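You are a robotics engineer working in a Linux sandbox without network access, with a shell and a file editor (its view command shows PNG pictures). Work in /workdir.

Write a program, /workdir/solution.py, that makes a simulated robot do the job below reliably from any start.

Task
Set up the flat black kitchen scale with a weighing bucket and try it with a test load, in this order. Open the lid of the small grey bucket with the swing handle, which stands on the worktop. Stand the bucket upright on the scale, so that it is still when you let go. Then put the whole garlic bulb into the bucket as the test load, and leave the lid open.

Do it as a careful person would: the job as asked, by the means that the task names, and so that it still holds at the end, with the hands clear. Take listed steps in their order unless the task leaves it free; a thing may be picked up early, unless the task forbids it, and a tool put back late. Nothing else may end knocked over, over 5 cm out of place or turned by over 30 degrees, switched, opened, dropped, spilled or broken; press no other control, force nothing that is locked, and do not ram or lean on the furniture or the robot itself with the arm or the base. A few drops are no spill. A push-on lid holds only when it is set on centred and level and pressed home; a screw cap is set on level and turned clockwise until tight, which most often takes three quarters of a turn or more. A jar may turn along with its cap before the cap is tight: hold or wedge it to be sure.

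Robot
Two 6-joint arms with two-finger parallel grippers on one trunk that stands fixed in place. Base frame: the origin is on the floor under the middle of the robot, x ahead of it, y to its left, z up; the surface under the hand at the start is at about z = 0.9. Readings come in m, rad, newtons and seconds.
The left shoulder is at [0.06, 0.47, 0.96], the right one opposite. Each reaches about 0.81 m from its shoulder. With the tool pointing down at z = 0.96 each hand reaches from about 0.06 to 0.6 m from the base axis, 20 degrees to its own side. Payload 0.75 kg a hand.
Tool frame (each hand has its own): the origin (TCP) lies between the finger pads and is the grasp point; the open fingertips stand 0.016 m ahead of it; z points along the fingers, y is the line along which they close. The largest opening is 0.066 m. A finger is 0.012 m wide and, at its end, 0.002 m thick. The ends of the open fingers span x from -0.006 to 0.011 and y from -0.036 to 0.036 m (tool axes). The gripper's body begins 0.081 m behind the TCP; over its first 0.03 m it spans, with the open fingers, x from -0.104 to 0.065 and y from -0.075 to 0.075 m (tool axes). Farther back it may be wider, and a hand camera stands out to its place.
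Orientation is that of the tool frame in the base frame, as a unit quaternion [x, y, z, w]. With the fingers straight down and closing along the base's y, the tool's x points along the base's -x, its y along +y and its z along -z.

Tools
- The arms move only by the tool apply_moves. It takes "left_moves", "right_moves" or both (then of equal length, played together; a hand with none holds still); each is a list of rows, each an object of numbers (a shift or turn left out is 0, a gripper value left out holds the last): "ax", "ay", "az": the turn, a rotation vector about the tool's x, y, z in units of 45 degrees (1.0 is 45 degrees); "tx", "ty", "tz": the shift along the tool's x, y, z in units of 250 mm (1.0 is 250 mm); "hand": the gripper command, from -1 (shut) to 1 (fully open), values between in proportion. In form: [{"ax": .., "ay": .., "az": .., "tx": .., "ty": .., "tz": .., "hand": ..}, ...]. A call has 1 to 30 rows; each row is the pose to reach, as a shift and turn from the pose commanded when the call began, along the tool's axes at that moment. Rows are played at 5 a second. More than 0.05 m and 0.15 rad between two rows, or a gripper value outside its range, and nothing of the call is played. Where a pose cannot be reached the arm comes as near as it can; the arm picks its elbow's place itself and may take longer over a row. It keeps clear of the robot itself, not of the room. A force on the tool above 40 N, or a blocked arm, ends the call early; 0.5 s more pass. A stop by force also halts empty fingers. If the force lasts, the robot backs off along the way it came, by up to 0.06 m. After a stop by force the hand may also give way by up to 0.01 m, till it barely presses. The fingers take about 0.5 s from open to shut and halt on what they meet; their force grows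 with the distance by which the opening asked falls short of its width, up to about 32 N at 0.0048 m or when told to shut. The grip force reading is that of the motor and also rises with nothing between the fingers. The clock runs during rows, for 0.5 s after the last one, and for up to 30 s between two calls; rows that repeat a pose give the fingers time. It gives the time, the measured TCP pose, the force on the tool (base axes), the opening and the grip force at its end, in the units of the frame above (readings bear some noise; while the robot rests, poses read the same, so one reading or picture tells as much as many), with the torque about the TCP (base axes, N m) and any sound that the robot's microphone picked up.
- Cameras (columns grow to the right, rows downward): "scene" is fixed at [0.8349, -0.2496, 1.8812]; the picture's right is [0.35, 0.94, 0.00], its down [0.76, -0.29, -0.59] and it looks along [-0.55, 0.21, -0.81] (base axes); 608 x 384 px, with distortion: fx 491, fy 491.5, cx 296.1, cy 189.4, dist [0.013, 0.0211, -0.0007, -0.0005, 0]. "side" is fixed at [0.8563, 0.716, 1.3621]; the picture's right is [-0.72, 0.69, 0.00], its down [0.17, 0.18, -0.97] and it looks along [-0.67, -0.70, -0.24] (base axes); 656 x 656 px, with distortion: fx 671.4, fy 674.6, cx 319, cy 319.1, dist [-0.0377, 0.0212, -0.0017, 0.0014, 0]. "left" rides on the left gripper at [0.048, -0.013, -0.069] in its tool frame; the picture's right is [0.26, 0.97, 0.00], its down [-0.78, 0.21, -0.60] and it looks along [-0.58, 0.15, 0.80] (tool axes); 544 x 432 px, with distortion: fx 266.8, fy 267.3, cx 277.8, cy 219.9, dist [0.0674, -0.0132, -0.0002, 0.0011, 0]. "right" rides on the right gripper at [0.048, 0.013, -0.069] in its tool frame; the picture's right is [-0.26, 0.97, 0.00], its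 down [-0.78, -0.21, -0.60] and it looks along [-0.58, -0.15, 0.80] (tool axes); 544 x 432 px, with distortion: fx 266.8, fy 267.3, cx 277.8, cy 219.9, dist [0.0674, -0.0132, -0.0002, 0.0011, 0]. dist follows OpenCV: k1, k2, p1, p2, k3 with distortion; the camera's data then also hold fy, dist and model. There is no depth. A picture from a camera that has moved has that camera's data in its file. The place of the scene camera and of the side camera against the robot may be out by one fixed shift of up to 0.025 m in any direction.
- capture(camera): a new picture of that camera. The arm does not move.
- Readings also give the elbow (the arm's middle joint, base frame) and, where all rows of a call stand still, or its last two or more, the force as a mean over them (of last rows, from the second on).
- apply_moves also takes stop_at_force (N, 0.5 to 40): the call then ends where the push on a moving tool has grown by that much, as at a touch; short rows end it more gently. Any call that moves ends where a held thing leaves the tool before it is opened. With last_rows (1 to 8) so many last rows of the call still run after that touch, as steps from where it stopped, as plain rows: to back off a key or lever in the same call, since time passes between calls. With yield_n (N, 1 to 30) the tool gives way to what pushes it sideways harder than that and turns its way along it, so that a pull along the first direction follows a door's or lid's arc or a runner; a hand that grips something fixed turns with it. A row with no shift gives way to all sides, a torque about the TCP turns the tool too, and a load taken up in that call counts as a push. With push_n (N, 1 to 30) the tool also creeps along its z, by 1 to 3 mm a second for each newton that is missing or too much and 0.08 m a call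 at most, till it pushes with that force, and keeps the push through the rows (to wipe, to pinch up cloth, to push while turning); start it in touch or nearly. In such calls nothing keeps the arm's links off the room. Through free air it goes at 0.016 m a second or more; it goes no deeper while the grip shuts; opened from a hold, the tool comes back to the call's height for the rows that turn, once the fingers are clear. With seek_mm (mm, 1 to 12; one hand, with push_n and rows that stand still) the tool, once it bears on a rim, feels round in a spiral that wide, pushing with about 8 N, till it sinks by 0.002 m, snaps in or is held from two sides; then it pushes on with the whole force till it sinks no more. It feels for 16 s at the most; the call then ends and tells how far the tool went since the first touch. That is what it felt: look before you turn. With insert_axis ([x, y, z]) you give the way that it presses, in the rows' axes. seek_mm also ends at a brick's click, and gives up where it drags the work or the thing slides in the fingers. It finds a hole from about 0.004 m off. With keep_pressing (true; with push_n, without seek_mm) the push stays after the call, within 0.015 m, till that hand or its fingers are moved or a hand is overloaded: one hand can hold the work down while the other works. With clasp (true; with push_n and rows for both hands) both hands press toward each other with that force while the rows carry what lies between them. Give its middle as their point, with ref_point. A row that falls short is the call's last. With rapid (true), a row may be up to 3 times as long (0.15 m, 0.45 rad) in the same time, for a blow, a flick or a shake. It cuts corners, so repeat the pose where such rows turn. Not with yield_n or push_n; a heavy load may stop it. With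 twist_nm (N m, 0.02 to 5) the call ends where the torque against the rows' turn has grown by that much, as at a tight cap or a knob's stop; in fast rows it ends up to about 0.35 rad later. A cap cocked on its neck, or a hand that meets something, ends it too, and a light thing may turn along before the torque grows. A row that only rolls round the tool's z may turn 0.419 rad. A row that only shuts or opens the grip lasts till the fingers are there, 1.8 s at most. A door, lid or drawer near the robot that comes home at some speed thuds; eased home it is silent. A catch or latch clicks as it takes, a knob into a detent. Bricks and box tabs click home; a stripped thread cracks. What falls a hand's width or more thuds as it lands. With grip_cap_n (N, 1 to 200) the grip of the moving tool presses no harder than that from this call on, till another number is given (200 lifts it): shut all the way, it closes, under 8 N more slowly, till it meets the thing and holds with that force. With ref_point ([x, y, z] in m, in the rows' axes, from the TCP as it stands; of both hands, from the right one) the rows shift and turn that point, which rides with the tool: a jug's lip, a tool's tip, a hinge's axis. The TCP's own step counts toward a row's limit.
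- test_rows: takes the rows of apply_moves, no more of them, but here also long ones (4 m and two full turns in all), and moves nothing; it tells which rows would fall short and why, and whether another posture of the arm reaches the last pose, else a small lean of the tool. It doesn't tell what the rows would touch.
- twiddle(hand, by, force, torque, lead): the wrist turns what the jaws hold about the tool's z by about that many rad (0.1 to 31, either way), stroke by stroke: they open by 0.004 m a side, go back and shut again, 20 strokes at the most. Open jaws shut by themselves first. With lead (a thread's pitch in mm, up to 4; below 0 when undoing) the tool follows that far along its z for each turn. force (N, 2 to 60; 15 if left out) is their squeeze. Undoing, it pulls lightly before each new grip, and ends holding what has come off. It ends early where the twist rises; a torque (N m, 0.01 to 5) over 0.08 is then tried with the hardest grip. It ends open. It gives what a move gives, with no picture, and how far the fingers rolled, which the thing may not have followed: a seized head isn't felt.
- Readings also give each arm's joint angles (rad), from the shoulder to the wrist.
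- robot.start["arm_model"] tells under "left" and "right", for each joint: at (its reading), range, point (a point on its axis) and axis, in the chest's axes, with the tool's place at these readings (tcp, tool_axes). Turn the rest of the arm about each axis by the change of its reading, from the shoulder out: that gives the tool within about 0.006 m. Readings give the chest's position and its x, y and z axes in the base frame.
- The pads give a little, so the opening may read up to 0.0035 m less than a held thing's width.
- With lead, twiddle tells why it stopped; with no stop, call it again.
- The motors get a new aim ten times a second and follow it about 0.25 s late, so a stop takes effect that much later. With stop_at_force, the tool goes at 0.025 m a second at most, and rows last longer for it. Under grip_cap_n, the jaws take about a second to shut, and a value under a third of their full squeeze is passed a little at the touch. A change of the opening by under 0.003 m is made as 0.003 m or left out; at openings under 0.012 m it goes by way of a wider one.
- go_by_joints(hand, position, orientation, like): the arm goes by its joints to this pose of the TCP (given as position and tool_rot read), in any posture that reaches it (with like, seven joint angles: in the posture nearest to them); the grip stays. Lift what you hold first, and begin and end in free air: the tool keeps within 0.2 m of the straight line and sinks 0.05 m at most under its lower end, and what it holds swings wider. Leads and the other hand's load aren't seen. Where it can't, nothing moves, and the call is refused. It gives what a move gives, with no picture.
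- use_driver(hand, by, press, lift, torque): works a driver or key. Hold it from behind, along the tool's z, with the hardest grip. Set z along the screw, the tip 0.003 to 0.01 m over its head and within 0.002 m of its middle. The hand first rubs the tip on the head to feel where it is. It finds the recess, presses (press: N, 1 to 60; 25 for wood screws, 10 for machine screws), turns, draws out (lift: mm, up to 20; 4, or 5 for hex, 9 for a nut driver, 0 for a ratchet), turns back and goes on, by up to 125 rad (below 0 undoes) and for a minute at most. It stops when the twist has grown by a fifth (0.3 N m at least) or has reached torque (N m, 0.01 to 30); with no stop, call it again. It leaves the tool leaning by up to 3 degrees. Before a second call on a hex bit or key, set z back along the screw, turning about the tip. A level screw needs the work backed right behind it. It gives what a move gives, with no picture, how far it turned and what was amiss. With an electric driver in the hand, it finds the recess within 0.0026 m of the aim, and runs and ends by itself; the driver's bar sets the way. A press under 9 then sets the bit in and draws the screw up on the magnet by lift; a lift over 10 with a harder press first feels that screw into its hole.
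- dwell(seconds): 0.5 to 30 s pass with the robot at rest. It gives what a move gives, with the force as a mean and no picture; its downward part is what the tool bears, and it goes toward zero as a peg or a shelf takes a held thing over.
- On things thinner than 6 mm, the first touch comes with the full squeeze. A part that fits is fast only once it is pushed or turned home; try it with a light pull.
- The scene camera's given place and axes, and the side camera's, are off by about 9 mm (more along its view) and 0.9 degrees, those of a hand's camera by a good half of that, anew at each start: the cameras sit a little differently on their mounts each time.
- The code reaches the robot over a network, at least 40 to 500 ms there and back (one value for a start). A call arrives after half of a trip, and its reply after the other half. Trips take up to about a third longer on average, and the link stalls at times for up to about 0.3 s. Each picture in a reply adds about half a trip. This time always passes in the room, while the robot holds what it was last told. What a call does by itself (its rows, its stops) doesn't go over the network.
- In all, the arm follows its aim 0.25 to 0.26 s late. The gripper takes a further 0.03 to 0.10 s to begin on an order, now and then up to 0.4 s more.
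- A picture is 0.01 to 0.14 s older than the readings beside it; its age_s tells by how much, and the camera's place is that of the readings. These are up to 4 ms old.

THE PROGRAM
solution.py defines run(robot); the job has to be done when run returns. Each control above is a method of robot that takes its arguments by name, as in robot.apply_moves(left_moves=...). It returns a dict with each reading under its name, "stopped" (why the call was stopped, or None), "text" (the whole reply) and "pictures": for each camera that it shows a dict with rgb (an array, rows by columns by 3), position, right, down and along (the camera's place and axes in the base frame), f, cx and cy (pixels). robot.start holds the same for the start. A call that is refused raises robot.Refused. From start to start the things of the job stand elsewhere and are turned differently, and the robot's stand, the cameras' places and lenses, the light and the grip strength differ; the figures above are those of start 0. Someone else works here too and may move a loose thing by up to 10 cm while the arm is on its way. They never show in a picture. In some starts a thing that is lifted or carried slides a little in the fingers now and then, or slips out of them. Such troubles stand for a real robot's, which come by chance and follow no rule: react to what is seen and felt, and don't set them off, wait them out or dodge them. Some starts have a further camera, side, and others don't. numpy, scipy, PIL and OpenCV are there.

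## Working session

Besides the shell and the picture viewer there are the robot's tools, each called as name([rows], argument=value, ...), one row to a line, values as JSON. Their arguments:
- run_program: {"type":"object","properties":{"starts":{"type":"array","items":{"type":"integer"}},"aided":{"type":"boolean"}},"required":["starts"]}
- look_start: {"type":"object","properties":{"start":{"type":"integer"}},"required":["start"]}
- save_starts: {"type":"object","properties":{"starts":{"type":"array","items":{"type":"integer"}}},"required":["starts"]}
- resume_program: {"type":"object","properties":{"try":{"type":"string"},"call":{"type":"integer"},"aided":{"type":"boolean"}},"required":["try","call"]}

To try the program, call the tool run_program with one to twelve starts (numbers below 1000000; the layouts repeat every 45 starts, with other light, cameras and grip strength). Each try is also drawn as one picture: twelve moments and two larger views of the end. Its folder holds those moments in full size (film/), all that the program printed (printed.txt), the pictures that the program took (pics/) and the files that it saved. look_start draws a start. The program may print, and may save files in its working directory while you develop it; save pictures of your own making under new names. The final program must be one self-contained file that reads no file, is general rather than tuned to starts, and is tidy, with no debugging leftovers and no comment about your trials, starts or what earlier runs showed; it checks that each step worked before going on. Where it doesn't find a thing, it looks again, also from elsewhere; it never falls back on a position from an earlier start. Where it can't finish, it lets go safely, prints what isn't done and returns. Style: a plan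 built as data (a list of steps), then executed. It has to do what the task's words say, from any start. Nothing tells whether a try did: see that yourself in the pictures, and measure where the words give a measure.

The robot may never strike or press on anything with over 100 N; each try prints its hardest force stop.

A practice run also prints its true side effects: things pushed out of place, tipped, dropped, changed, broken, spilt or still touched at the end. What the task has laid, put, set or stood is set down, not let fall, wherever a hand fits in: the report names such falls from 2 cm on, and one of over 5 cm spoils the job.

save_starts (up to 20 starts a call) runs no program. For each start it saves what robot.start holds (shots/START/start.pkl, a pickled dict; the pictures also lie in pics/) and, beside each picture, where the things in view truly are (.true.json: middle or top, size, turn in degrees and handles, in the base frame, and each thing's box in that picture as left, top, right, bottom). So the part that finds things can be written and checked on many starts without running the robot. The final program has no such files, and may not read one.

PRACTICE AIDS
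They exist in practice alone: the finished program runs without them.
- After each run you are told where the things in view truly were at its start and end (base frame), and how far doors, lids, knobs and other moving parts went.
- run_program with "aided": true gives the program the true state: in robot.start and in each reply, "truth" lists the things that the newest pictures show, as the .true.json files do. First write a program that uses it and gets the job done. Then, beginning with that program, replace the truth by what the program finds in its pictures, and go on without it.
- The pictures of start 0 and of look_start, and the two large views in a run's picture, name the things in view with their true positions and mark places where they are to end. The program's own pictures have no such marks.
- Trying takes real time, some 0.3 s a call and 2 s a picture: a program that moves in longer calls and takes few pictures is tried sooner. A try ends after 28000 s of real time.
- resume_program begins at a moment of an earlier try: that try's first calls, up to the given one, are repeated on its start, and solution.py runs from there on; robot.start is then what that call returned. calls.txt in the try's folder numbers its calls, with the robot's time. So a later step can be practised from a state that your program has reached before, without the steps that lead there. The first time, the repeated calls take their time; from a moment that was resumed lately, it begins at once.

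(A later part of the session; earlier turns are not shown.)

```bash
cd /workdir; cat src/g_moves.py
```

```text
# ---------------------------------------------------------------- the ways to do each move

class Moves:
    """Ways to do one move: for each its tool poses in the thing's frame, from the pose to look from on,
    and a cost. width: the fingers' opening on the way."""

    def __init__(self, ways, width):
        paths, costs = zip(*ways)
        self.paths, self.costs, self.width = np.array(paths), np.array(costs), width


def at_tip(point, R, side=0.0):
    """The tool frame with a fingertip at point; side: that tip's place along the tool's y."""
    return frame(R, point - R @ [0.0036, side, 0.0155])


def backed(T, by, up=0.0):
    return shift(0, 0, up) @ T @ shift(0, 0, -by)


def handle_swings():
    """The shut fingers reach under one of the handle's arms and take it over the lid."""
    for side, skew, tilt, roll in product((-1, 1), (-15, 0, 15, 30, 42), (45, 60, 72), (0, 90, 180, 270)):
        R = tool((90 + side * (90 + skew)) * DEG, tilt * DEG, roll * DEG)
        arc = [at_tip(carry(handle_frame(a * DEG), [side * 0.076, 0, 0.086]), R) for a in np.linspace(122, -60, 12)]
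        yield ([backed(arc[0], 0.11, 0.03), backed(arc[0], 0.045), *arc, backed(arc[-1], 0.05, 0.04)],
               0.003 * abs(skew - 5) + 0.003 * abs(tilt - 60))


def lid_pries():
    """The nearly shut fingers go between the tab and the handle's crossbar."""
    for skew, roll in product(range(-32, 33, 8), (-1, 1)):
        R = tool((skew - 90) * DEG, 85 * DEG, roll * 90 * DEG)
        T = at_tip([0, 0.072 + 0.004 * abs(np.sin(skew * DEG)), 0.154], R, 0.003 * np.sign(R[2, 1]))
        yield [backed(T, 0.09, 0.035), backed(T, 0.05, 0.003), backed(T, 0.022), T], 0.005 * abs(skew)


def lid_lifts():
    """The lower of the open fingers goes under the tab and takes the lid past upright."""
    for skew, roll in product(range(-45, 46, 9), (-1, 1)):
        R = tool((skew - 90) * DEG, 80 * DEG, roll * 90 * DEG)
        tips = [[0, 0.068, 0.162], *(carry(lid_frame(a * DEG), [0, 0.067 - 0.017 * min(1, a / 90), 0.16])
                                     for a in np.linspace(6, 100, 14)), [0, -0.03, 0.295]]
        arc = [at_tip(tip, R, -OPEN / 2 * np.sign(R[2, 1])) for tip in tips]
        yield [backed(arc[0], 0.09, 0.01), backed(arc[0], 0.025), *arc, backed(arc[-1], 0.04)], 0.003 * abs(skew)


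def handle_pinches(angle):
    """The fingers take the hanging handle from above and below, by an arm or by the crossbar."""
    holds = [(side * HANDLE_SIDE, 0.074, 90 + side * (90 - skew), skew) for side in (-1, 1) for skew in (-12, 10, 32)]
    holds += [(x, HANDLE_LENGTH, 90 + skew, skew) for x, skew in ((-0.03, -40), (0, -20), (0, 0), (0, 20), (0.03, 40))]
    for (x, z, azimuth, skew), tilt, roll in product(holds, (72, 80, 88), (-1, 1)):
        T = frame(tool(np.sign(angle) * azimuth * DEG, tilt * DEG, roll * 90 * DEG),
                  carry(handle_frame(angle), [x, 0, z]) + [0, 0, 0.002]) @ shift(-0.003, 0, -0.002)
        yield [backed(T, 0.1, 0.04), backed(T, 0.04), T], 0.001 * abs(skew) + 0.005 * abs(tilt - 84)


def lid_pinches():
    """The fingers take the raised lid by its faces, over the bucket's middle."""
    for slant, face in product(range(-88, 89, 22), (-1, 1)):
        along, normal = np.array([np.sin(slant * DEG), -np.cos(slant * DEG), 0]), np.array([0, 0, face])
        T = lid_frame(RAISED) @ frame(np.column_stack([np.cross(normal, along), normal, along]),
                                      [-0.012 * along[0] ** 5, 0.045 + 0.005 * along[0] ** 4, 0.1656])
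        yield [backed(T, 0.14), backed(T, 0.085), T], 0.0008 * abs(slant)


def bulb_grasps():
    for azimuth, tilt, roll in product(range(0, 360, 20), (10, 22, 34, 46), (0, 180)):
        T = frame(tool(azimuth * DEG, tilt * DEG, roll * DEG), [0, 0, 0.003])
        yield [backed(T, 0.11), backed(T, 0.05), T, backed(T, 0, 0.08)], 0.003 * abs(tilt - 22)


def bulb_drops():
    """The fingers go as deep into the mouth as the gripper's body lets them."""
    for azimuth, tilt, roll, z in product(range(0, 360, 20), range(0, 61, 12), (0, 180), np.arange(0.105, 0.17, 0.012)):
        R = tool(azimuth * DEG, tilt * DEG, roll * DEG)
        T = frame(R, [0.018 * R[0, 2], 0.012 * R[1, 2] + 0.005, z])
        yield [backed(T, 0.03, 0.22 - z), backed(T, 0, 0.19 - z), T], 4 * (z - 0.105)


SWINGS, PRIES, LIFTS = Moves(handle_swings(), 0), Moves(lid_pries(), 0.006), Moves(lid_lifts(), OPEN)
HANDLE_PINCHES = {angle: Moves(handle_pinches(angle), 0.036) for angle in (BACK, FRONT)}
LID_PINCHES, GRASPS, DROPS = Moves(lid_pinches(), 0.044), Moves(bulb_grasps(), OPEN), Moves(bulb_drops(), OPEN)

Way = namedtuple("Way", "merit spare arm q index")
AMPLE, ENOUGH, SCANT = 0.35, 0.14, 0.03


def postures(arms, paths):
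    """For each arm and bend of its wrist: the joint readings along paths, and the least slack on each."""
    for arm, bent in product(arms, (1, -1)):
        q = arm.joints(paths, bent)
        jumps = np.abs(np.diff(q, axis=-2)).max((-1, -2), initial=0)
        yield arm, q, np.minimum(np.minimum(slack(q).min(-1), 1.1 - jumps), AMPLE)


def reach(arms, moves, places):
    """For each of some places of the thing, the merit of the best way by the joints' slack alone."""
    paths = moves.paths[:, np.linspace(0, moves.paths.shape[1] - 1, 6).round().astype(int)]
    return np.max([(spare - moves.costs).max(-1) for _, _, spare in postures(arms, places[:, None, None] @ paths)], 0)


def choose(arms, paths, costs, width, obstacles, touched=(), touching=slice(None)):
    """The best way along one of some paths, or None. The arm keeps off the obstacles; all but its
    fingers keep off the touched ones, at the poses picked by touching."""
    best = None
    for arm, q, spare in postures(arms, paths):
        merit = spare - costs - 0.01 * np.abs(q[:, 0] - arm.goal).max(1)
        able = np.flatnonzero(spare > SCANT)
        able = able[np.argsort(-merit[able])[:1500]]
        if len(able):
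            balls = arm.balls(q[able], width)
            gap = np.minimum(clearance(balls[:, :, FINGERS:], obstacles).min(1) - 0.004,
                             clearance(balls[:, :, :FINGERS], obstacles).min(1) + 0.002)
            gap = np.minimum(gap, clearance(balls[:, touching, FINGERS:], touched).min(1))
            merit = np.where(gap > 0.004, merit[able] - 8 * np.maximum(0.02 - gap, 0), -np.inf)
            i = able[merit.argmax()]
            if merit.max() > (best.merit if best else -np.inf):
                best = Way(merit.max(), spare[i], arm, q[i], i)
    return best


def slides(A, B, n=10):
    """Poses of a standing thing that slides from A to each of B."""
    t = np.linspace(0, 1, n + 1)[1:]
    yaw = heading(A[:3, 0]) + wrap(heading(B[:, :3, 0]) - heading(A[:3, 0]))[:, None] * t
    return frame(rz(yaw), A[:3, 3] + (B[:, None, :3, 3] - A[:3, 3]) * t[:, None])
```

```bash
cd /workdir; cat src/h_job.py
```

```text
# ---------------------------------------------------------------- the job

YAWS = np.arange(0, 360, 15) * DEG
CARRY_HEIGHT = 0.022


class Job:
    def __init__(self, robot):
        self.rig = Rig(robot)
        self.scene = Scene(self.rig)
        self.bucket, self.scale, self.arms = self.scene.bucket, self.scene.scale, list(self.rig.arms.values())
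        self.states = [self.bucket.state]
        self.calibrated = self.loaded = self.checked = False
        self.drags = 0

    # -- what is done

    def located(self):
        return self.calibrated and None not in (self.bucket.key, self.scale.key)

    def lid_raised(self):
        return self.bucket.state[0] == RAISED

    def lid_free(self):
        return self.bucket.state[0] != SHUT

    def handle_ready(self):
        return self.lid_free() or self.bucket.state[1] == FRONT

    def openings(self):
        """The moves that the lid still needs."""
        steps = (SWINGS, self.handle_ready), (PRIES, self.lid_free), (LIFTS, self.lid_raised)
        return [moves for moves, done in steps if not done()]

    def tab_in_reach(self):
        ways = [self.way_to(moves) for moves in self.openings()]
        return all(way and way.merit > (ENOUGH if self.drags < 2 and len(ways) == 3 else -0.1) for way in ways)

    def on_scale(self):
        off = carry(inv(self.scale.pose), self.bucket.pose[:3, 3]) - [0, 0, PAN]
        return norm(off[:2]) < 0.02 and abs(off[2]) < 0.008 and lean(self.bucket.pose) < 4 * DEG

    # -- choosing

    def way_to(self, moves):
        W = self.bucket.pose
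        return choose(self.arms, W @ moves.paths, moves.costs, moves.width, self.scene.surroundings(),
                      bucket_boxes(W, *self.bucket.state))

    def free_places(self):
        """Poses for the bucket on the free stretch between the scale and the trays."""
        spots = self.scene.site + grid(((-0.13, -0.265), (0.07, -0.165)), 0.033)
        gaps = Box((-0.127, -0.084, -1), (0.091, 0.084, 1), self.scale.pose).gap(
            balls_at(np.c_[spots, np.full(len(spots), WORKTOP)][:, None], FOOT_RADIUS))
        spots = spots[gaps >= min(0.025, gaps.max())]
        return standing(spots[:, :1], spots[:, 1:], YAWS, WORKTOP).reshape(-1, 4, 4)

    def pan_places(self):
        return standing(*self.scale.pose[:2, 3], YAWS, WORKTOP + PAN)

    def carry_reach(self, places, pan_costs=0):
        """For each place of the bucket, how well one hand can take it from there to the scale."""
        paths = np.concatenate([places, self.pan_places()])[:, None, None] @ LID_PINCHES.paths
        merits = []
        for _, _, spare in postures(self.arms, paths):
            ends = (spare[len(places):].T - pan_costs).max(1)
            merits.append((np.minimum(spare[:len(places)], ends) - LID_PINCHES.costs).max(1))
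        return np.max(merits, 0)

    def way_to_slide(self, moves, places, costs, lift=0.0):
        """The best way to take the bucket by one of some holds to one of some places, and that place."""
        W, hold = self.bucket.pose, moves.paths[:, -1]
        start = np.broadcast_to(W @ moves.paths, (len(places), *moves.paths.shape))
        paths = np.concatenate([start, (shift(0, 0, lift) @ slides(W, places))[:, None] @ hold[:, None],
                                places[:, None, None] @ moves.paths[:, 1:2]], 2)
        way = choose(self.arms, paths.reshape(-1, *paths.shape[2:]), np.add.outer(costs, moves.costs).ravel(),
                     moves.width, self.scene.surroundings(), bucket_boxes(W, *self.bucket.state), slice(3))
        if way is None:
            return None, None
        return way._replace(index=way.index % len(hold)), places[way.index // len(hold)]

    def way_to_grasp(self, W):
        obstacles = self.scene.surroundings(garlic=False) + bucket_boxes(W, *self.bucket.state)
        return choose(self.arms, shift(*self.scene.garlic) @ GRASPS.paths, GRASPS.costs, OPEN, obstacles)

    def way_to_drop(self, W, arm):
        rim = carry(W, ring(0.078, 0.065, 0.036, RIM - 0.005, 2))
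        rim = balls_at(np.linspace(rim, np.roll(rim, 1, 0), 8), 0.006)
        obstacles = self.scene.room() + bucket_boxes(W, *self.bucket.state)[2:] + [Balls(rim)]
        return choose([arm], W @ DROPS.paths, DROPS.costs, OPEN, obstacles)

    def loading_cost(self, W):
        """How hard it will be to put the garlic into the bucket at W."""
        grasp = self.way_to_grasp(W)
        drop = grasp and self.way_to_drop(W, grasp.arm)
        return 0.5 * (2 * AMPLE - grasp.merit - drop.merit) if drop else 1.0

    # -- doing

    def approach(self, moves, way):
        """Takes a hand to a way's second pose, looking at the bucket first. Gives the arm and the poses."""
        if way is None:
            raise Trouble("no arm reaches there")
        arm, planned = way.arm, self.bucket.pose
        self.scene.park(self.rig.other(arm))
        for _ in range(2):
            arm.swing(way.q[0], self.scene.obstacles(arm), grip=OPEN)
            if self.scene.confirm(self.bucket, arm):
                break
        else:
            arm.swing(way.q[0], self.scene.obstacles(arm), grip=OPEN)
        if apart(planned, self.bucket.pose) > 0.025:
            raise Trouble("the bucket has been moved")
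        path = self.bucket.pose @ moves.paths[way.index]
        arm.grip(moves.width)
        arm.glide(path[1], pace=0.02)
        arm.settle(path[1])
        return arm, path

    def locate(self):
        scene = self.scene
        if scene.site is None:
            shots = next(scene.overviews())
            for thing in self.scale, self.bucket:
                next(scene.spot(thing, shots, [thing.state]), None)
            if self.scale.pose is not None:
                scene.site = self.scale.pose[:2, 3]
        if self.bucket.key is None:
            scene.find(self.bucket, self.states)
        if not self.calibrated:
            for arm in self.arms[::-1]:
                scene.calibrate(arm)
        if self.scale.key is None:
            scene.find(self.scale, [None])
        if not self.calibrated:
            scene.site = self.scale.pose[:2, 3]
            for camera in self.rig.fixed:
                shot = self.rig.shoot(camera)
                for thing in self.bucket, self.scale:
                    scene.watch(thing, shot)
            self.calibrated = True

    def drag_bucket(self):
        places, W = self.free_places(), self.bucket.pose
        merits = np.min([reach(self.arms, moves, places) for moves in self.openings()], 0)
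        costs = 3 * (AMPLE - merits) + 0.3 * (AMPLE - np.maximum(self.carry_reach(places), 0))
        costs += 0.5 * norm(places[:, :2, 3] - W[:2, 3], axis=1)
        costs += 0.04 * np.abs(wrap(heading(places[:, :3, 0]) - heading(W[:3, 0])))
        moves = HANDLE_PINCHES[self.bucket.state[1]]
        way, place = self.way_to_slide(moves, places, costs)
        arm, path = self.approach(moves, way)
        self.drags += 1
        arm.glide(path[2], pace=0.01)
        arm.grip(0, grip_cap_n=200)
        hold = moves.paths[way.index]
        try:
            arm.glide(*slides(self.bucket.pose, place[None])[0] @ hold[2], pace=0.012, rest=1)
        finally:
            self.scene.expect(self.bucket, arm.pose @ inv(hold[2]), ROUGHLY)
            arm.grip(moves.width)
        arm.glide(place @ hold[1], pace=0.015)
        arm.glide(place @ hold[0], grip=OPEN, rest=1)
        self.scene.confirm(self.bucket, arm)

    def swing_handle(self):
        arm, path = self.approach(SWINGS, self.way_to(SWINGS))
        self.states = [(SHUT, BACK), (SHUT, FRONT)]
        self.scene.expect(self.bucket, self.bucket.pose)
        arm.glide(path[2], pace=0.012)
        arm.glide(*path[3:], pace=0.012)
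        self.look_again(arm)

    def pry_lid(self):
        way = self.way_to(PRIES)
        arm, path = self.approach(PRIES, way)
        arm.glide(path[2], pace=0.01)
        arm.settle(path[2])
        self.states = [(SHUT, FRONT), (AJAR, FRONT)]
        self.scene.expect(self.bucket, self.bucket.pose)
        arm.glide(path[3], pace=0.008)
        for width in (0.017, 0.02, 0.023, 0.026):
            arm.glide(backed(path[3], 0, max(0, width - 0.018) / 2), grip=width, rest=2, grip_cap_n=200)
        arm.grip(PRIES.width)
        arm.glide(path[2], path[1], pace=0.01)
        arm.glide(path[0], grip=OPEN, rest=1)
        self.scene.confirm(self.bucket, arm, self.states)

    def raise_lid(self):
        arm, path = self.approach(LIFTS, self.way_to(LIFTS))
        handle = self.bucket.state[1]
        self.states = [(lid, handle) for lid in (SHUT, AJAR, RAISED)]
        self.scene.expect(self.bucket, self.bucket.pose)
        arm.glide(*path[2:-2], pace=0.008, rest=1)
        arm.glide(*path[-2:], pace=0.015)
        self.bucket.state = RAISED, handle
        self.look_again(arm)

    def look_again(self, arm):
        """Sees where and in what state a move has left the bucket."""
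        if not self.scene.watch(self.bucket, self.scene.face(arm, self.bucket.centre), self.states):
            self.scene.confirm(self.bucket, arm, self.states)

    def carry_bucket(self):
        scene, W = self.scene, self.bucket.pose
        if not self.loaded and scene.garlic is None:
            scene.find_garlic()
        if not scene.watch(self.scale, scene.face(scene.nearest_arm(self.scale.centre), self.scale.centre)):
            scene.confirm(self.scale, scene.nearest_arm(self.scale.centre))
        places = self.pan_places()
        costs = np.array([0.0 if self.loaded else self.loading_cost(place) for place in places])
        costs -= costs.min()
        way, place = self.way_to_slide(LID_PINCHES, places, costs, CARRY_HEIGHT)
        if way is None or way.merit < 0.05:
            stops = self.free_places()
            onward = self.carry_reach(stops, costs)
            first, stop = self.way_to_slide(LID_PINCHES, stops, AMPLE - onward, CARRY_HEIGHT)
            if first and (way is None or first.merit > way.merit + 0.1):
                way, place = first, stop
        arm, path = self.approach(LID_PINCHES, way)
        self.move_by_lid(arm, way, path, place)

    def move_by_lid(self, arm, way, path, place):
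        scene, watcher, W = self.scene, self.rig.other(arm), self.bucket.pose
        hold = LID_PINCHES.paths[way.index, 2]
        avoid = [Balls(arm.balls(way.q, OPEN))]
        swept = [box for T in slides(W, place[None])[0, :-1] for box in bucket_boxes(T, *self.bucket.state)]
        scene.face(watcher, carry(place, [0, 0, 0.13]), 0.36, avoid)
        arm.glide(path[2], pace=0.012)
        arm.grip(0, grip_cap_n=200)
        unloaded = arm.trim
        try:
            if not 0.006 < arm.width < 0.02:
                raise Trouble("the fingers missed the lid")
            over = shift(0, 0, CARRY_HEIGHT) @ place
            lifted = shift(0, 0, over[2, 3] - W[2, 3]) @ W
            arm.glide(lifted @ hold, pace=0.008)
            arm.settle(lifted @ hold, 0.003)
            arm.glide(*slides(lifted, over[None])[0] @ hold, pace=0.012, rest=2)
            hold = self.hold_seen(arm, hold)
            arm.glide(backed(place @ hold, 0, 0.012), pace=0.006)
            arm.settle(backed(place @ hold, 0, 0.012), 0.002)
            hold = self.hold_seen(arm, hold)
            arm.glide(place @ hold, pace=0.005)
            arm.trim = unloaded
            arm.glide(backed(place @ hold, 0, -0.003), pace=0.005, rest=3)
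        finally:
            scene.expect(self.bucket, arm.pose @ inv(hold), ROUGHLY)
        arm.grip(0.022)
        arm.grip(LID_PINCHES.width)
        arm.glide(backed(place @ hold, 0.1), pace=0.015, rest=1)
        scene.confirm(self.bucket, watcher, self.states)

    def hold_seen(self, arm, hold):
        """The tool's pose in the carried bucket's frame as the other hand sees it."""
        T, shot = arm.pose @ inv(hold), self.rig.shoot(self.rig.other(arm).hand)
        mean, cov = self.rig.survey.guess(shot, arm.pose, [0.005] * 3 + [0.07] * 3)
        into = np.block([[hold[:3, :3], np.cross(hold[:3, 3], hold[:3, :3].T).T], [np.zeros((3, 3)), hold[:3, :3]]])
        fit = search(self.scene.view(shot, carry(T, [0, 0, 0.15])), self.bucket.shapes[self.bucket.state],
                     (mean @ inv(hold), into @ cov @ into.T))
        if fit.count < 60 or fit.quality < GOOD_FIT:
            return hold
        return inv(self.rig.survey.eye(shot) @ fit.T) @ arm.pose

    def load_garlic(self):
        scene = self.scene
        if scene.garlic is None:
            scene.find_garlic()
        grasp, planned = self.way_to_grasp(self.bucket.pose), scene.garlic
        drop = grasp and self.way_to_drop(self.bucket.pose, grasp.arm)
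        if not drop:
            raise Trouble("no arm reaches the garlic and the bucket")
        arm = grasp.arm
        scene.park(self.rig.other(arm))
        arm.swing(grasp.q[0], scene.obstacles(arm), grip=OPEN)
        for near in (1, 1):
            if not scene.watch_garlic(self.rig.shoot(arm.hand), planned, 0.04):
                scene.garlic = None
                raise Trouble("the garlic is not where it was")
            path = shift(*scene.garlic) @ GRASPS.paths[grasp.index]
            arm.glide(path[near], pace=0.02)
            arm.settle(path[near])
        scene.garlic = None
        arm.glide(path[2], pace=0.008)
        arm.grip(0, grip_cap_n=12)
        arm.load = BULB_RADIUS + 0.006
        try:
            arm.glide(path[3], pace=0.015)
            if arm.width < 0.03:
                raise Trouble("the fingers missed the garlic")
            arm.swing(drop.q[0], scene.obstacles(arm), pace=0.025)
            path = self.bucket.pose @ DROPS.paths[drop.index]
            arm.glide(path[1], pace=0.01)
            arm.settle(path[1], 0.002)
            arm.glide(path[2], pace=0.008, rest=1)
            if arm.width < 0.03:
                raise Trouble("the garlic slipped from the fingers")
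        finally:
            arm.load = 0.0
        arm.grip(OPEN)
        self.loaded = True
        arm.glide(path[1], path[0], pace=0.01)

    def finish(self):
        arm = self.scene.nearest_arm(self.bucket.centre)
        self.look_again(arm)
        for arm in self.arms:
            self.scene.park(arm)
        self.checked = True


Step = namedtuple("Step", "what done do tries")
PLAN = [
    Step("find the bucket and the scale", Job.located, Job.locate, 10),
    Step("turn the lid's tab toward a hand", Job.tab_in_reach, Job.drag_bucket, 6),
    Step("swing the handle under the tab", Job.handle_ready, Job.swing_handle, 5),
    Step("spring the lid's catch", Job.lid_free, Job.pry_lid, 7),
    Step("open the lid", Job.lid_raised, Job.raise_lid, 6),
    Step("stand the bucket on the scale", Job.on_scale, Job.carry_bucket, 8),
    Step("put the garlic into the bucket", lambda job: job.loaded, Job.load_garlic, 7),
    Step("check the result and clear the hands", lambda job: job.checked, Job.finish, 4),
]


def run(robot):
    job, tries = Job(robot), Counter()
    while True:
        step = next((step for step in PLAN if not step.done(job)), None)
        if step is None or tries[step.what] == step.tries:
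            break
        tries[step.what] += 1
        print(step.what)
        try:
            step.do(job)
        except Trouble as trouble:
            print("  " + str(trouble))
```

```bash
cd /workdir; cat src/f_scene.py src/d_survey.py
```

```text
# ---------------------------------------------------------------- finding and following the things

WITHIN_REACH = ((0.22, -0.45), (0.82, 0.75))
GOOD_FIT = 0.48
NUDGED = [0.012, 0.012, 0.0005, 0.002, 0.002, 0.12]
ROUGHLY = [0.02, 0.02, 0.0005, 0.002, 0.002, 0.2]
LEANING = [0.012, 0.012, 0.008, 0.07, 0.07, 0.1]


class Thing:
    """shapes: its shape in each of its states; middle: the height to look at. No key: to be found."""

    def __init__(self, name, shapes, middle):
        self.name, self.shapes, self.middle = name, shapes, middle
        self.state, self.key, self.pose = next(iter(shapes)), None, None

    @property
    def centre(self):
        return carry(self.pose, [0, 0, self.middle])


def bucket_boxes(W, lid, handle):
    """The bucket as obstacles: body, handle and lid."""
    return [Box((-0.083, -0.07, 0), (0.083, 0.07, RIM), W, 0.04),
            Box((-0.094, -0.006, 0), (0.094, 0.006, 0.104), W @ handle_frame(handle)),
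            Box((-0.084, -0.071, 0.16), (0.084, 0.075, LID_TOP), W @ lid_frame(lid), 0.04)]


class Scene:
    """What is known of the things, and the looks that keep it up to date."""

    def __init__(self, rig):
        self.rig, self.survey, self.rng = rig, rig.survey, np.random.default_rng(0)
        states = product((SHUT, AJAR, RAISED), (BACK, FRONT))
        self.bucket = Thing("bucket", {state: bucket_shape(*state) for state in states}, 0.11)
        self.scale = Thing("scale", {None: SCALE}, PAN)
        self.garlic, self.site = None, None
        self.stations = {hand: [] for hand in HANDS}

    def room(self):
        """The worktop, the robot's post and, around the scale's first place, the back row, trays and tap."""
        boxes = [Box((-1, -2, 0), (2, 2, WORKTOP)), Box((-0.1, -0.07, 0), (0.06, 0.07, 2))]
        if self.site is None:
            return boxes + [Box((0.6, -2, 0), (2, 2, 2))]
        at = shift(*self.site, 0)
        return boxes + [Box((0.21, -2, 0), (2, 2, 2), at), Box((-0.2, -2, 0), (2, -0.34, WORKTOP + 0.05), at),
                        Box((0.04, 0.46, 0), (2, 2, 1.35), at)]

    def surroundings(self, garlic=True):
        """Obstacles but for the bucket and the arms."""
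        found = self.room()
        if self.scale.pose is not None:
            found.append(Box((-0.127, -0.084, 0), (0.091, 0.084, PAN + 0.002), self.scale.pose))
        if garlic and self.garlic is not None:
            found.append(Balls(np.r_[self.garlic, 0.032]))
        return found

    def obstacles(self, arm):
        found = self.surroundings(garlic=not arm.load) + [Balls(self.rig.other(arm).balls())]
        if self.bucket.pose is not None:
            found += bucket_boxes(self.bucket.pose, *self.bucket.state)
        return found

    def park(self, arm):
        if np.abs(arm.goal - arm.home).max() > 0.1:
            arm.swing(arm.home, self.obstacles(arm), grip=OPEN)

    def face(self, arm, target, far=0.3, avoid=(), anew=False):
        """Takes a hand's camera to where it looks down on target, past the other arm and what is to be
        avoided; anew: in a posture unlike its earlier ones."""
        R = Rotation.from_quat(self.rng.normal(size=(6000, 4))).as_matrix()
        mount = self.survey.mount[arm.hand]
        ray = mount[:3, :3] @ unit([0, -0.33, 1])
        R = R[((R @ ray)[:, 2] < -0.42) & ((R @ ray)[:, 2] > -0.95)]
        ranges = far * self.rng.uniform(0.9, 1.1 + self.rng.random(len(R)) ** 4)[:, None]
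        eyes = target - ranges * (R @ ray)
        q = arm.joints(frame(R, eyes - R @ mount[:3, 3]), 1)
        sight = balls_at(np.linspace(eyes, target, 6, axis=1)[:, :-1], np.linspace(0.01, 0.05, 5))
        hiding = [*avoid, Balls(self.rig.other(arm).balls())]
        if self.bucket.pose is not None and norm((target - self.bucket.centre)[:2]) > 0.08:
            hiding += bucket_boxes(self.bucket.pose, *self.bucket.state)
        obstacles = self.obstacles(arm) + list(avoid)
        low = Box((0.25, -2, 0), (2, 2, min(target[2] + far / 5, WORKTOP + LID_TOP)))
        fine = (slack(q) > 0.15) & (clearance(arm.balls(q, OPEN), obstacles + [low]) > 0.035)
        cost = 0.25 * np.abs(q - arm.goal).max(1) + 8 * ranges[:, 0] - 60 * np.minimum(clearance(sight, hiding), 0)
        if anew and self.stations[arm.hand]:
            cost -= np.minimum(cdist(q, self.stations[arm.hand]).min(1), 2)
        for goal in q[fine][np.argsort(cost[fine])[:8]]:
            if arm.route(goal, obstacles) is not None:
                arm.swing(goal, obstacles, grip=OPEN)
                self.stations[arm.hand].append(goal)
                return self.rig.shoot(arm.hand)
        raise Trouble("the " + arm.hand + " arm finds no place to look from")

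    def nearest_arm(self, target):
        return min(self.rig.arms.values(), key=lambda arm: norm(target - SHOULDER[arm.hand]))

    def view(self, shot, target=None, warmth=False):
        """The shot's picture without what the fingers, the arms and the bucket hide of target."""
        view, into = View(shot.picture, warmth), inv(self.survey.eye(shot))
        if shot.camera in HANDS:
            for finger in both_fingers(np.vstack([FINGER, FINGER_ROOT]), shot.width):
                view.cover(carry(inv(self.survey.mount[shot.camera]), finger))
        depth = np.inf if target is None else carry(into, target)[2]
        for centre, radius in zip(carry(into, shot.balls[:, :3]), shot.balls[:, 3]):
            if centre[2] < depth + 0.05:
                view.cover_ball(centre, radius)
        if target is not None and self.bucket.key is not None and target[2] < WORKTOP + 0.05:
            for part in self.bucket.shapes[self.bucket.state].parts:
                part = carry(into @ self.bucket.pose, part)
                if part[:, 2].min() > 0.01 and norm(part, axis=1).min() < norm(carry(into, target)) + 0.1:
                    view.cover(part)
        return view

    def support(self, thing, T, sigma):
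        """The pose and its uncertainty for a thing near T that rests on what is under it."""
        z = WORKTOP
        if thing is self.bucket and self.scale.pose is not None:
            beyond = np.abs(carry(inv(self.scale.pose), T[:3, 3])[:2] + [0.018, 0]) - [0.109, 0.084]
            if beyond.max() < -0.03:
                z, sigma = WORKTOP + PAN, np.maximum(sigma, [0, 0, 0.003, 0.02, 0.02, 0])
            elif beyond.max() < 0.06:
                z, sigma = WORKTOP + PAN / 2, np.maximum(sigma, LEANING)
        return standing(*T[:2, 3], heading(T[:3, 0]), z), sigma

    def expect(self, thing, T, sigma=NUDGED):
        """Starts a new estimate for a thing that has been moved to about T."""
        thing.pose, sigma = self.support(thing, T, sigma)
        thing.key = self.survey.add_place(thing.pose, sigma)

    def watch(self, thing, shot, states=None):
        """Fits a thing near where it is held to be, in the best of some states. Tells whether it is there."""
        view, eye = self.view(shot, thing.centre), self.survey.eye(shot)
        held = self.survey.belief(shot, thing.key)
        fits = {state: search(view, thing.shapes[state], held) for state in states or [thing.state]}
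        state = max(fits, key=lambda state: fits[state].score)
        fit = fits[state]
        free = search(view, thing.shapes[state], self.survey.guess(shot, *self.support(thing, thing.pose, ROUGHLY)))
        moved = free.count > 60 and free.quality > fit.quality + 0.05 and apart(free.T, fit.T) > 0.006
        if moved:
            fit = free
        if fit.count < 40 or fit.quality < GOOD_FIT:
            return False
        if moved:
            self.expect(thing, eye @ fit.T)
        self.survey.note(shot, thing.key, fit)
        thing.state = state
        thing.pose = self.survey.eye(shot) @ fit.T if shot.camera in HANDS else self.survey.place(thing.key)
        return True

    def confirm(self, thing, arm, states=None):
        """Sees a thing from where the hand is, else from two other places."""
        for again in range(3):
            shot = self.face(arm, thing.centre, anew=again > 1) if again else self.rig.shoot(arm.hand)
            if self.watch(thing, shot, states):
                return not again
        thing.key = None
        raise Trouble("the " + thing.name + " is not where it was")

    def hunt(self, thing, shot, area, states):
        """Guesses (score, pose, state) at a thing's place within an area."""
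        view, eye, guesses = self.view(shot), self.survey.eye(shot), []
        for state in states:
            for T in sweep(view, eye, thing.shapes[state], area, WORKTOP):
                belief = self.survey.guess(shot, *self.support(thing, eye @ T, ROUGHLY))
                fit = Fit(view, thing.shapes[state], belief[0], belief)
                guesses.append((fit.score, eye @ fit.T, state))
        return sorted(guesses, key=lambda guess: -guess[0])

    def overviews(self):
        """Sets of shots to search in: the fixed cameras', then the hands' from place to place."""
        yield [self.rig.shoot(camera) for camera in self.rig.fixed]
        for y in (-0.1, 0.35, 0.15, -0.3, 0.55):
            target = np.array([0.48, y, WORKTOP + 0.1])
            arm = self.nearest_arm(target)
            self.park(self.rig.other(arm))
            yield [self.face(arm, target, 0.35, anew=True), self.rig.shoot(self.rig.fixed[0])]

    def spot(self, thing, shots, states):
        """Takes the likeliest places that some shots show as a thing's place, one after the other."""
        guesses = [guess for shot in shots for guess in self.hunt(thing, shot, WITHIN_REACH, states)]
        tried = []
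        for score, T, state in sorted(guesses, key=lambda guess: -guess[0]):
            if score > 0.33 and len(tried) < 2 and all(norm(T[:3, 3] - p) > 0.08 for p in tried):
                tried.append(T[:3, 3])
                thing.pose, thing.state = self.support(thing, T, ROUGHLY)[0], state
                yield

    def find(self, thing, states):
        """Finds a thing anywhere within reach, and makes sure of it from near by."""
        thing.key = None
        for shots in self.overviews():
            for _ in self.spot(thing, shots, states):
                arm, middle = self.nearest_arm(thing.centre), thing.centre[:2]
                self.park(self.rig.other(arm))
                shot = self.face(arm, thing.centre, 0.33)
                for _, T, _ in self.hunt(thing, shot, (middle - 0.07, middle + 0.07), states)[:1]:
                    self.expect(thing, T, ROUGHLY)
                    if self.watch(thing, shot, states):
                        return
                    thing.key = None
        raise Trouble("the " + thing.name + " can't be seen")

    def calibrate(self, arm, looks=4):
        """Looks at the bucket in unlike postures, which tells how far the arm is off its readings."""
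        self.park(self.rig.other(arm))
        seen, missed = [], 0
        while sum(sight[0].camera == arm.hand for sight in self.survey.sights) < looks:
            shot = self.face(arm, self.bucket.centre, anew=True)
            if self.watch(self.bucket, shot):
                seen.append((shot, self.bucket.key))
            elif missed:
                self.bucket.key = None
                raise Trouble("the bucket is not where it was")
            else:
                missed += 1
        for shot, key in seen:
            if key == self.bucket.key:
                self.survey.forget(shot, key)
                self.watch(self.bucket, shot)

    def garlic_spots(self, shot, area, target=None):
        """Guesses (score, place) at the garlic's place within an area."""
        places = grid(area, 0.004)
        places = np.c_[places, np.full(len(places), WORKTOP + BULB_HEIGHT)]
        scores = warm_spots(self.view(shot, target, True), self.survey.eye(shot), places, BULB_RADIUS)
        guesses = []
        while len(guesses) < 3 and scores.max() > 0.1:
            guesses.append((scores.max(), places[scores.argmax()]))
            scores[norm(places - guesses[-1][1], axis=1) < 0.06] = 0
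        return guesses

    def watch_garlic(self, shot, near, within):
        """Fits the garlic within some distance of a place. Tells whether it is there."""
        view, into = self.view(shot, near, True), inv(self.survey.eye(shot))
        for _, place in self.garlic_spots(shot, (near[:2] - within, near[:2] + within), near):
            belief = into @ shift(*place), spread_of(0.008, 0.008, 0.0015, 0.002, 0.002, 0.002)
            fit = Fit(view, GARLIC, belief[0], belief, (6, 4, 3, 2.5), faint=0.008)
            if fit.quality > 0.45:
                self.garlic = (inv(into) @ fit.T)[:3, 3]
                return True
        return False

    def find_garlic(self):
        self.garlic = None
        for shots in self.overviews():
            guesses = [guess for shot in shots for guess in self.garlic_spots(shot, WITHIN_REACH)]
            for _, place in sorted(guesses, key=lambda guess: -guess[0])[:3]:
                if norm((place - self.bucket.centre)[:2]) > 0.08 and place[0] < self.site[0] + 0.25:
                    arm = self.nearest_arm(place)
                    self.park(self.rig.other(arm))
                    if self.watch_garlic(self.face(arm, place, 0.25), place, 0.12):
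                        return
        raise Trouble("the garlic can't be seen")

# ---------------------------------------------------------------- one estimate from all pictures

FIXED_CAMERAS = ("scene", "side")
Shot = namedtuple("Shot", "camera picture read q width balls")


class Survey:
    """Least squares over all fits: the things' places, and how far the cameras and the arms' joints,
    feet and hands truly are from what is read. A thing gets a new key each time it may have moved."""

    def __init__(self):
        self.x, self.sigma, self.anchor, self.mount, self.sights = {}, {}, {}, {}, []
        self.cov = np.zeros((0, 0))
        for hand in HANDS:
            self.add(hand, [0.014] * 3 + [0.035] * 3 + [0.003] * 3 + [0.005] * 3 + [0.001] * 3 + [0.004] * 3)
        for camera in FIXED_CAMERAS:
            self.add(camera, [0.018] * 3 + [0.015] * 3)

    def add(self, key, sigma):
        self.x[key], self.sigma[key] = np.zeros(len(sigma)), np.array(sigma, float)
        self.cov = block_diag(self.cov, spread_of(*sigma))

    def add_place(self, T, sigma):
        key = len(self.anchor)
        self.anchor[key] = T
        self.add(key, sigma)
        return key

    def place(self, key):
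        return self.anchor[key] @ step(self.x[key])

    def foot(self, hand):
        return shift(*SHOULDER[hand]) @ step(self.x[hand][6:12]) @ shift(*-SHOULDER[hand])

    def true_tool(self, hand, q, read):
        x = self.x[hand]
        return self.foot(hand) @ forward(hand, q + x[:6]) @ inv(forward(hand, q)) @ read @ step(x[12:])

    def joints_for(self, hand, T, bent):
        """The joint readings at which the tool truly is at T."""
        return inverse(hand, inv(self.foot(hand)) @ T @ inv(step(self.x[hand][12:])), bent) - self.x[hand][:6]

    def eye(self, shot):
        if shot.camera in HANDS:
            return self.true_tool(shot.camera, shot.q, shot.read) @ self.mount[shot.camera]
        return shot.read @ step(self.x[shot.camera])

    def slices(self):
        ends = np.cumsum([len(x) for x in self.x.values()])
        return {key: slice(end - len(x), end) for (key, x), end in zip(self.x.items(), ends)}

    def linearise(self, shot, key, about):
        """The thing's pose in the camera against about, and its slopes by all unknowns."""
        def miss():
            return twist(inv(self.eye(shot) @ about) @ self.place(key))
        here, at = miss(), self.slices()
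        J = np.zeros((6, len(self.cov)))
        for name in (shot.camera, key):
            for i in range(len(self.x[name])):
                self.x[name][i] += 1e-5
                J[:, at[name].start + i] = (miss() - here) / 1e-5
                self.x[name][i] -= 1e-5
        return here, J

    def note(self, shot, key, fit):
        floor = spread_of(*[0.0007] * 3, *[0.003] * 3)
        self.sights.append((shot, key, fit.seen, fit.weight @ inv(np.eye(6) + floor @ fit.weight)))
        self.solve()

    def forget(self, shot, key):
        self.sights = [sight for sight in self.sights if sight[0] is not shot or sight[1] != key]
        self.solve()

    def solve(self):
        hold = 1 / np.concatenate(list(self.sigma.values())) ** 2
        start = np.concatenate(list(self.x.values()))
        lines = [(*self.linearise(shot, key, seen), weight) for shot, key, seen, weight in self.sights]
        change = np.zeros(len(start))
        for turn in range(6):
            H, g = np.diag(hold), hold * start
            for miss, J, weight in lines:
                left = miss + J @ change
                trust = 1 / (1 + left @ weight @ left / 20) if turn else 1
                H, g = H + trust * J.T @ weight @ J, g + trust * J.T @ weight @ miss
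            change = -np.linalg.solve(H, g)
        for key, at in self.slices().items():
            self.x[key] = start[at] + change[at]
        self.cov = inv(H)

    def belief(self, shot, key):
        """Mean and covariance of the thing's pose in the shot's camera frame."""
        mean = inv(self.eye(shot)) @ self.place(key)
        J = self.linearise(shot, key, mean)[1]
        return mean, J @ self.cov @ J.T + spread_of(*[0.001] * 3, *[0.004] * 3)

    def guess(self, shot, T, sigma):
        """The same for a thing that is only supposed to be at T."""
        key = self.add_place(T, sigma)
        belief = self.belief(shot, key)
        del self.x[key], self.sigma[key], self.anchor[key]
        self.cov = self.cov[:-6, :-6]
        return belief
```

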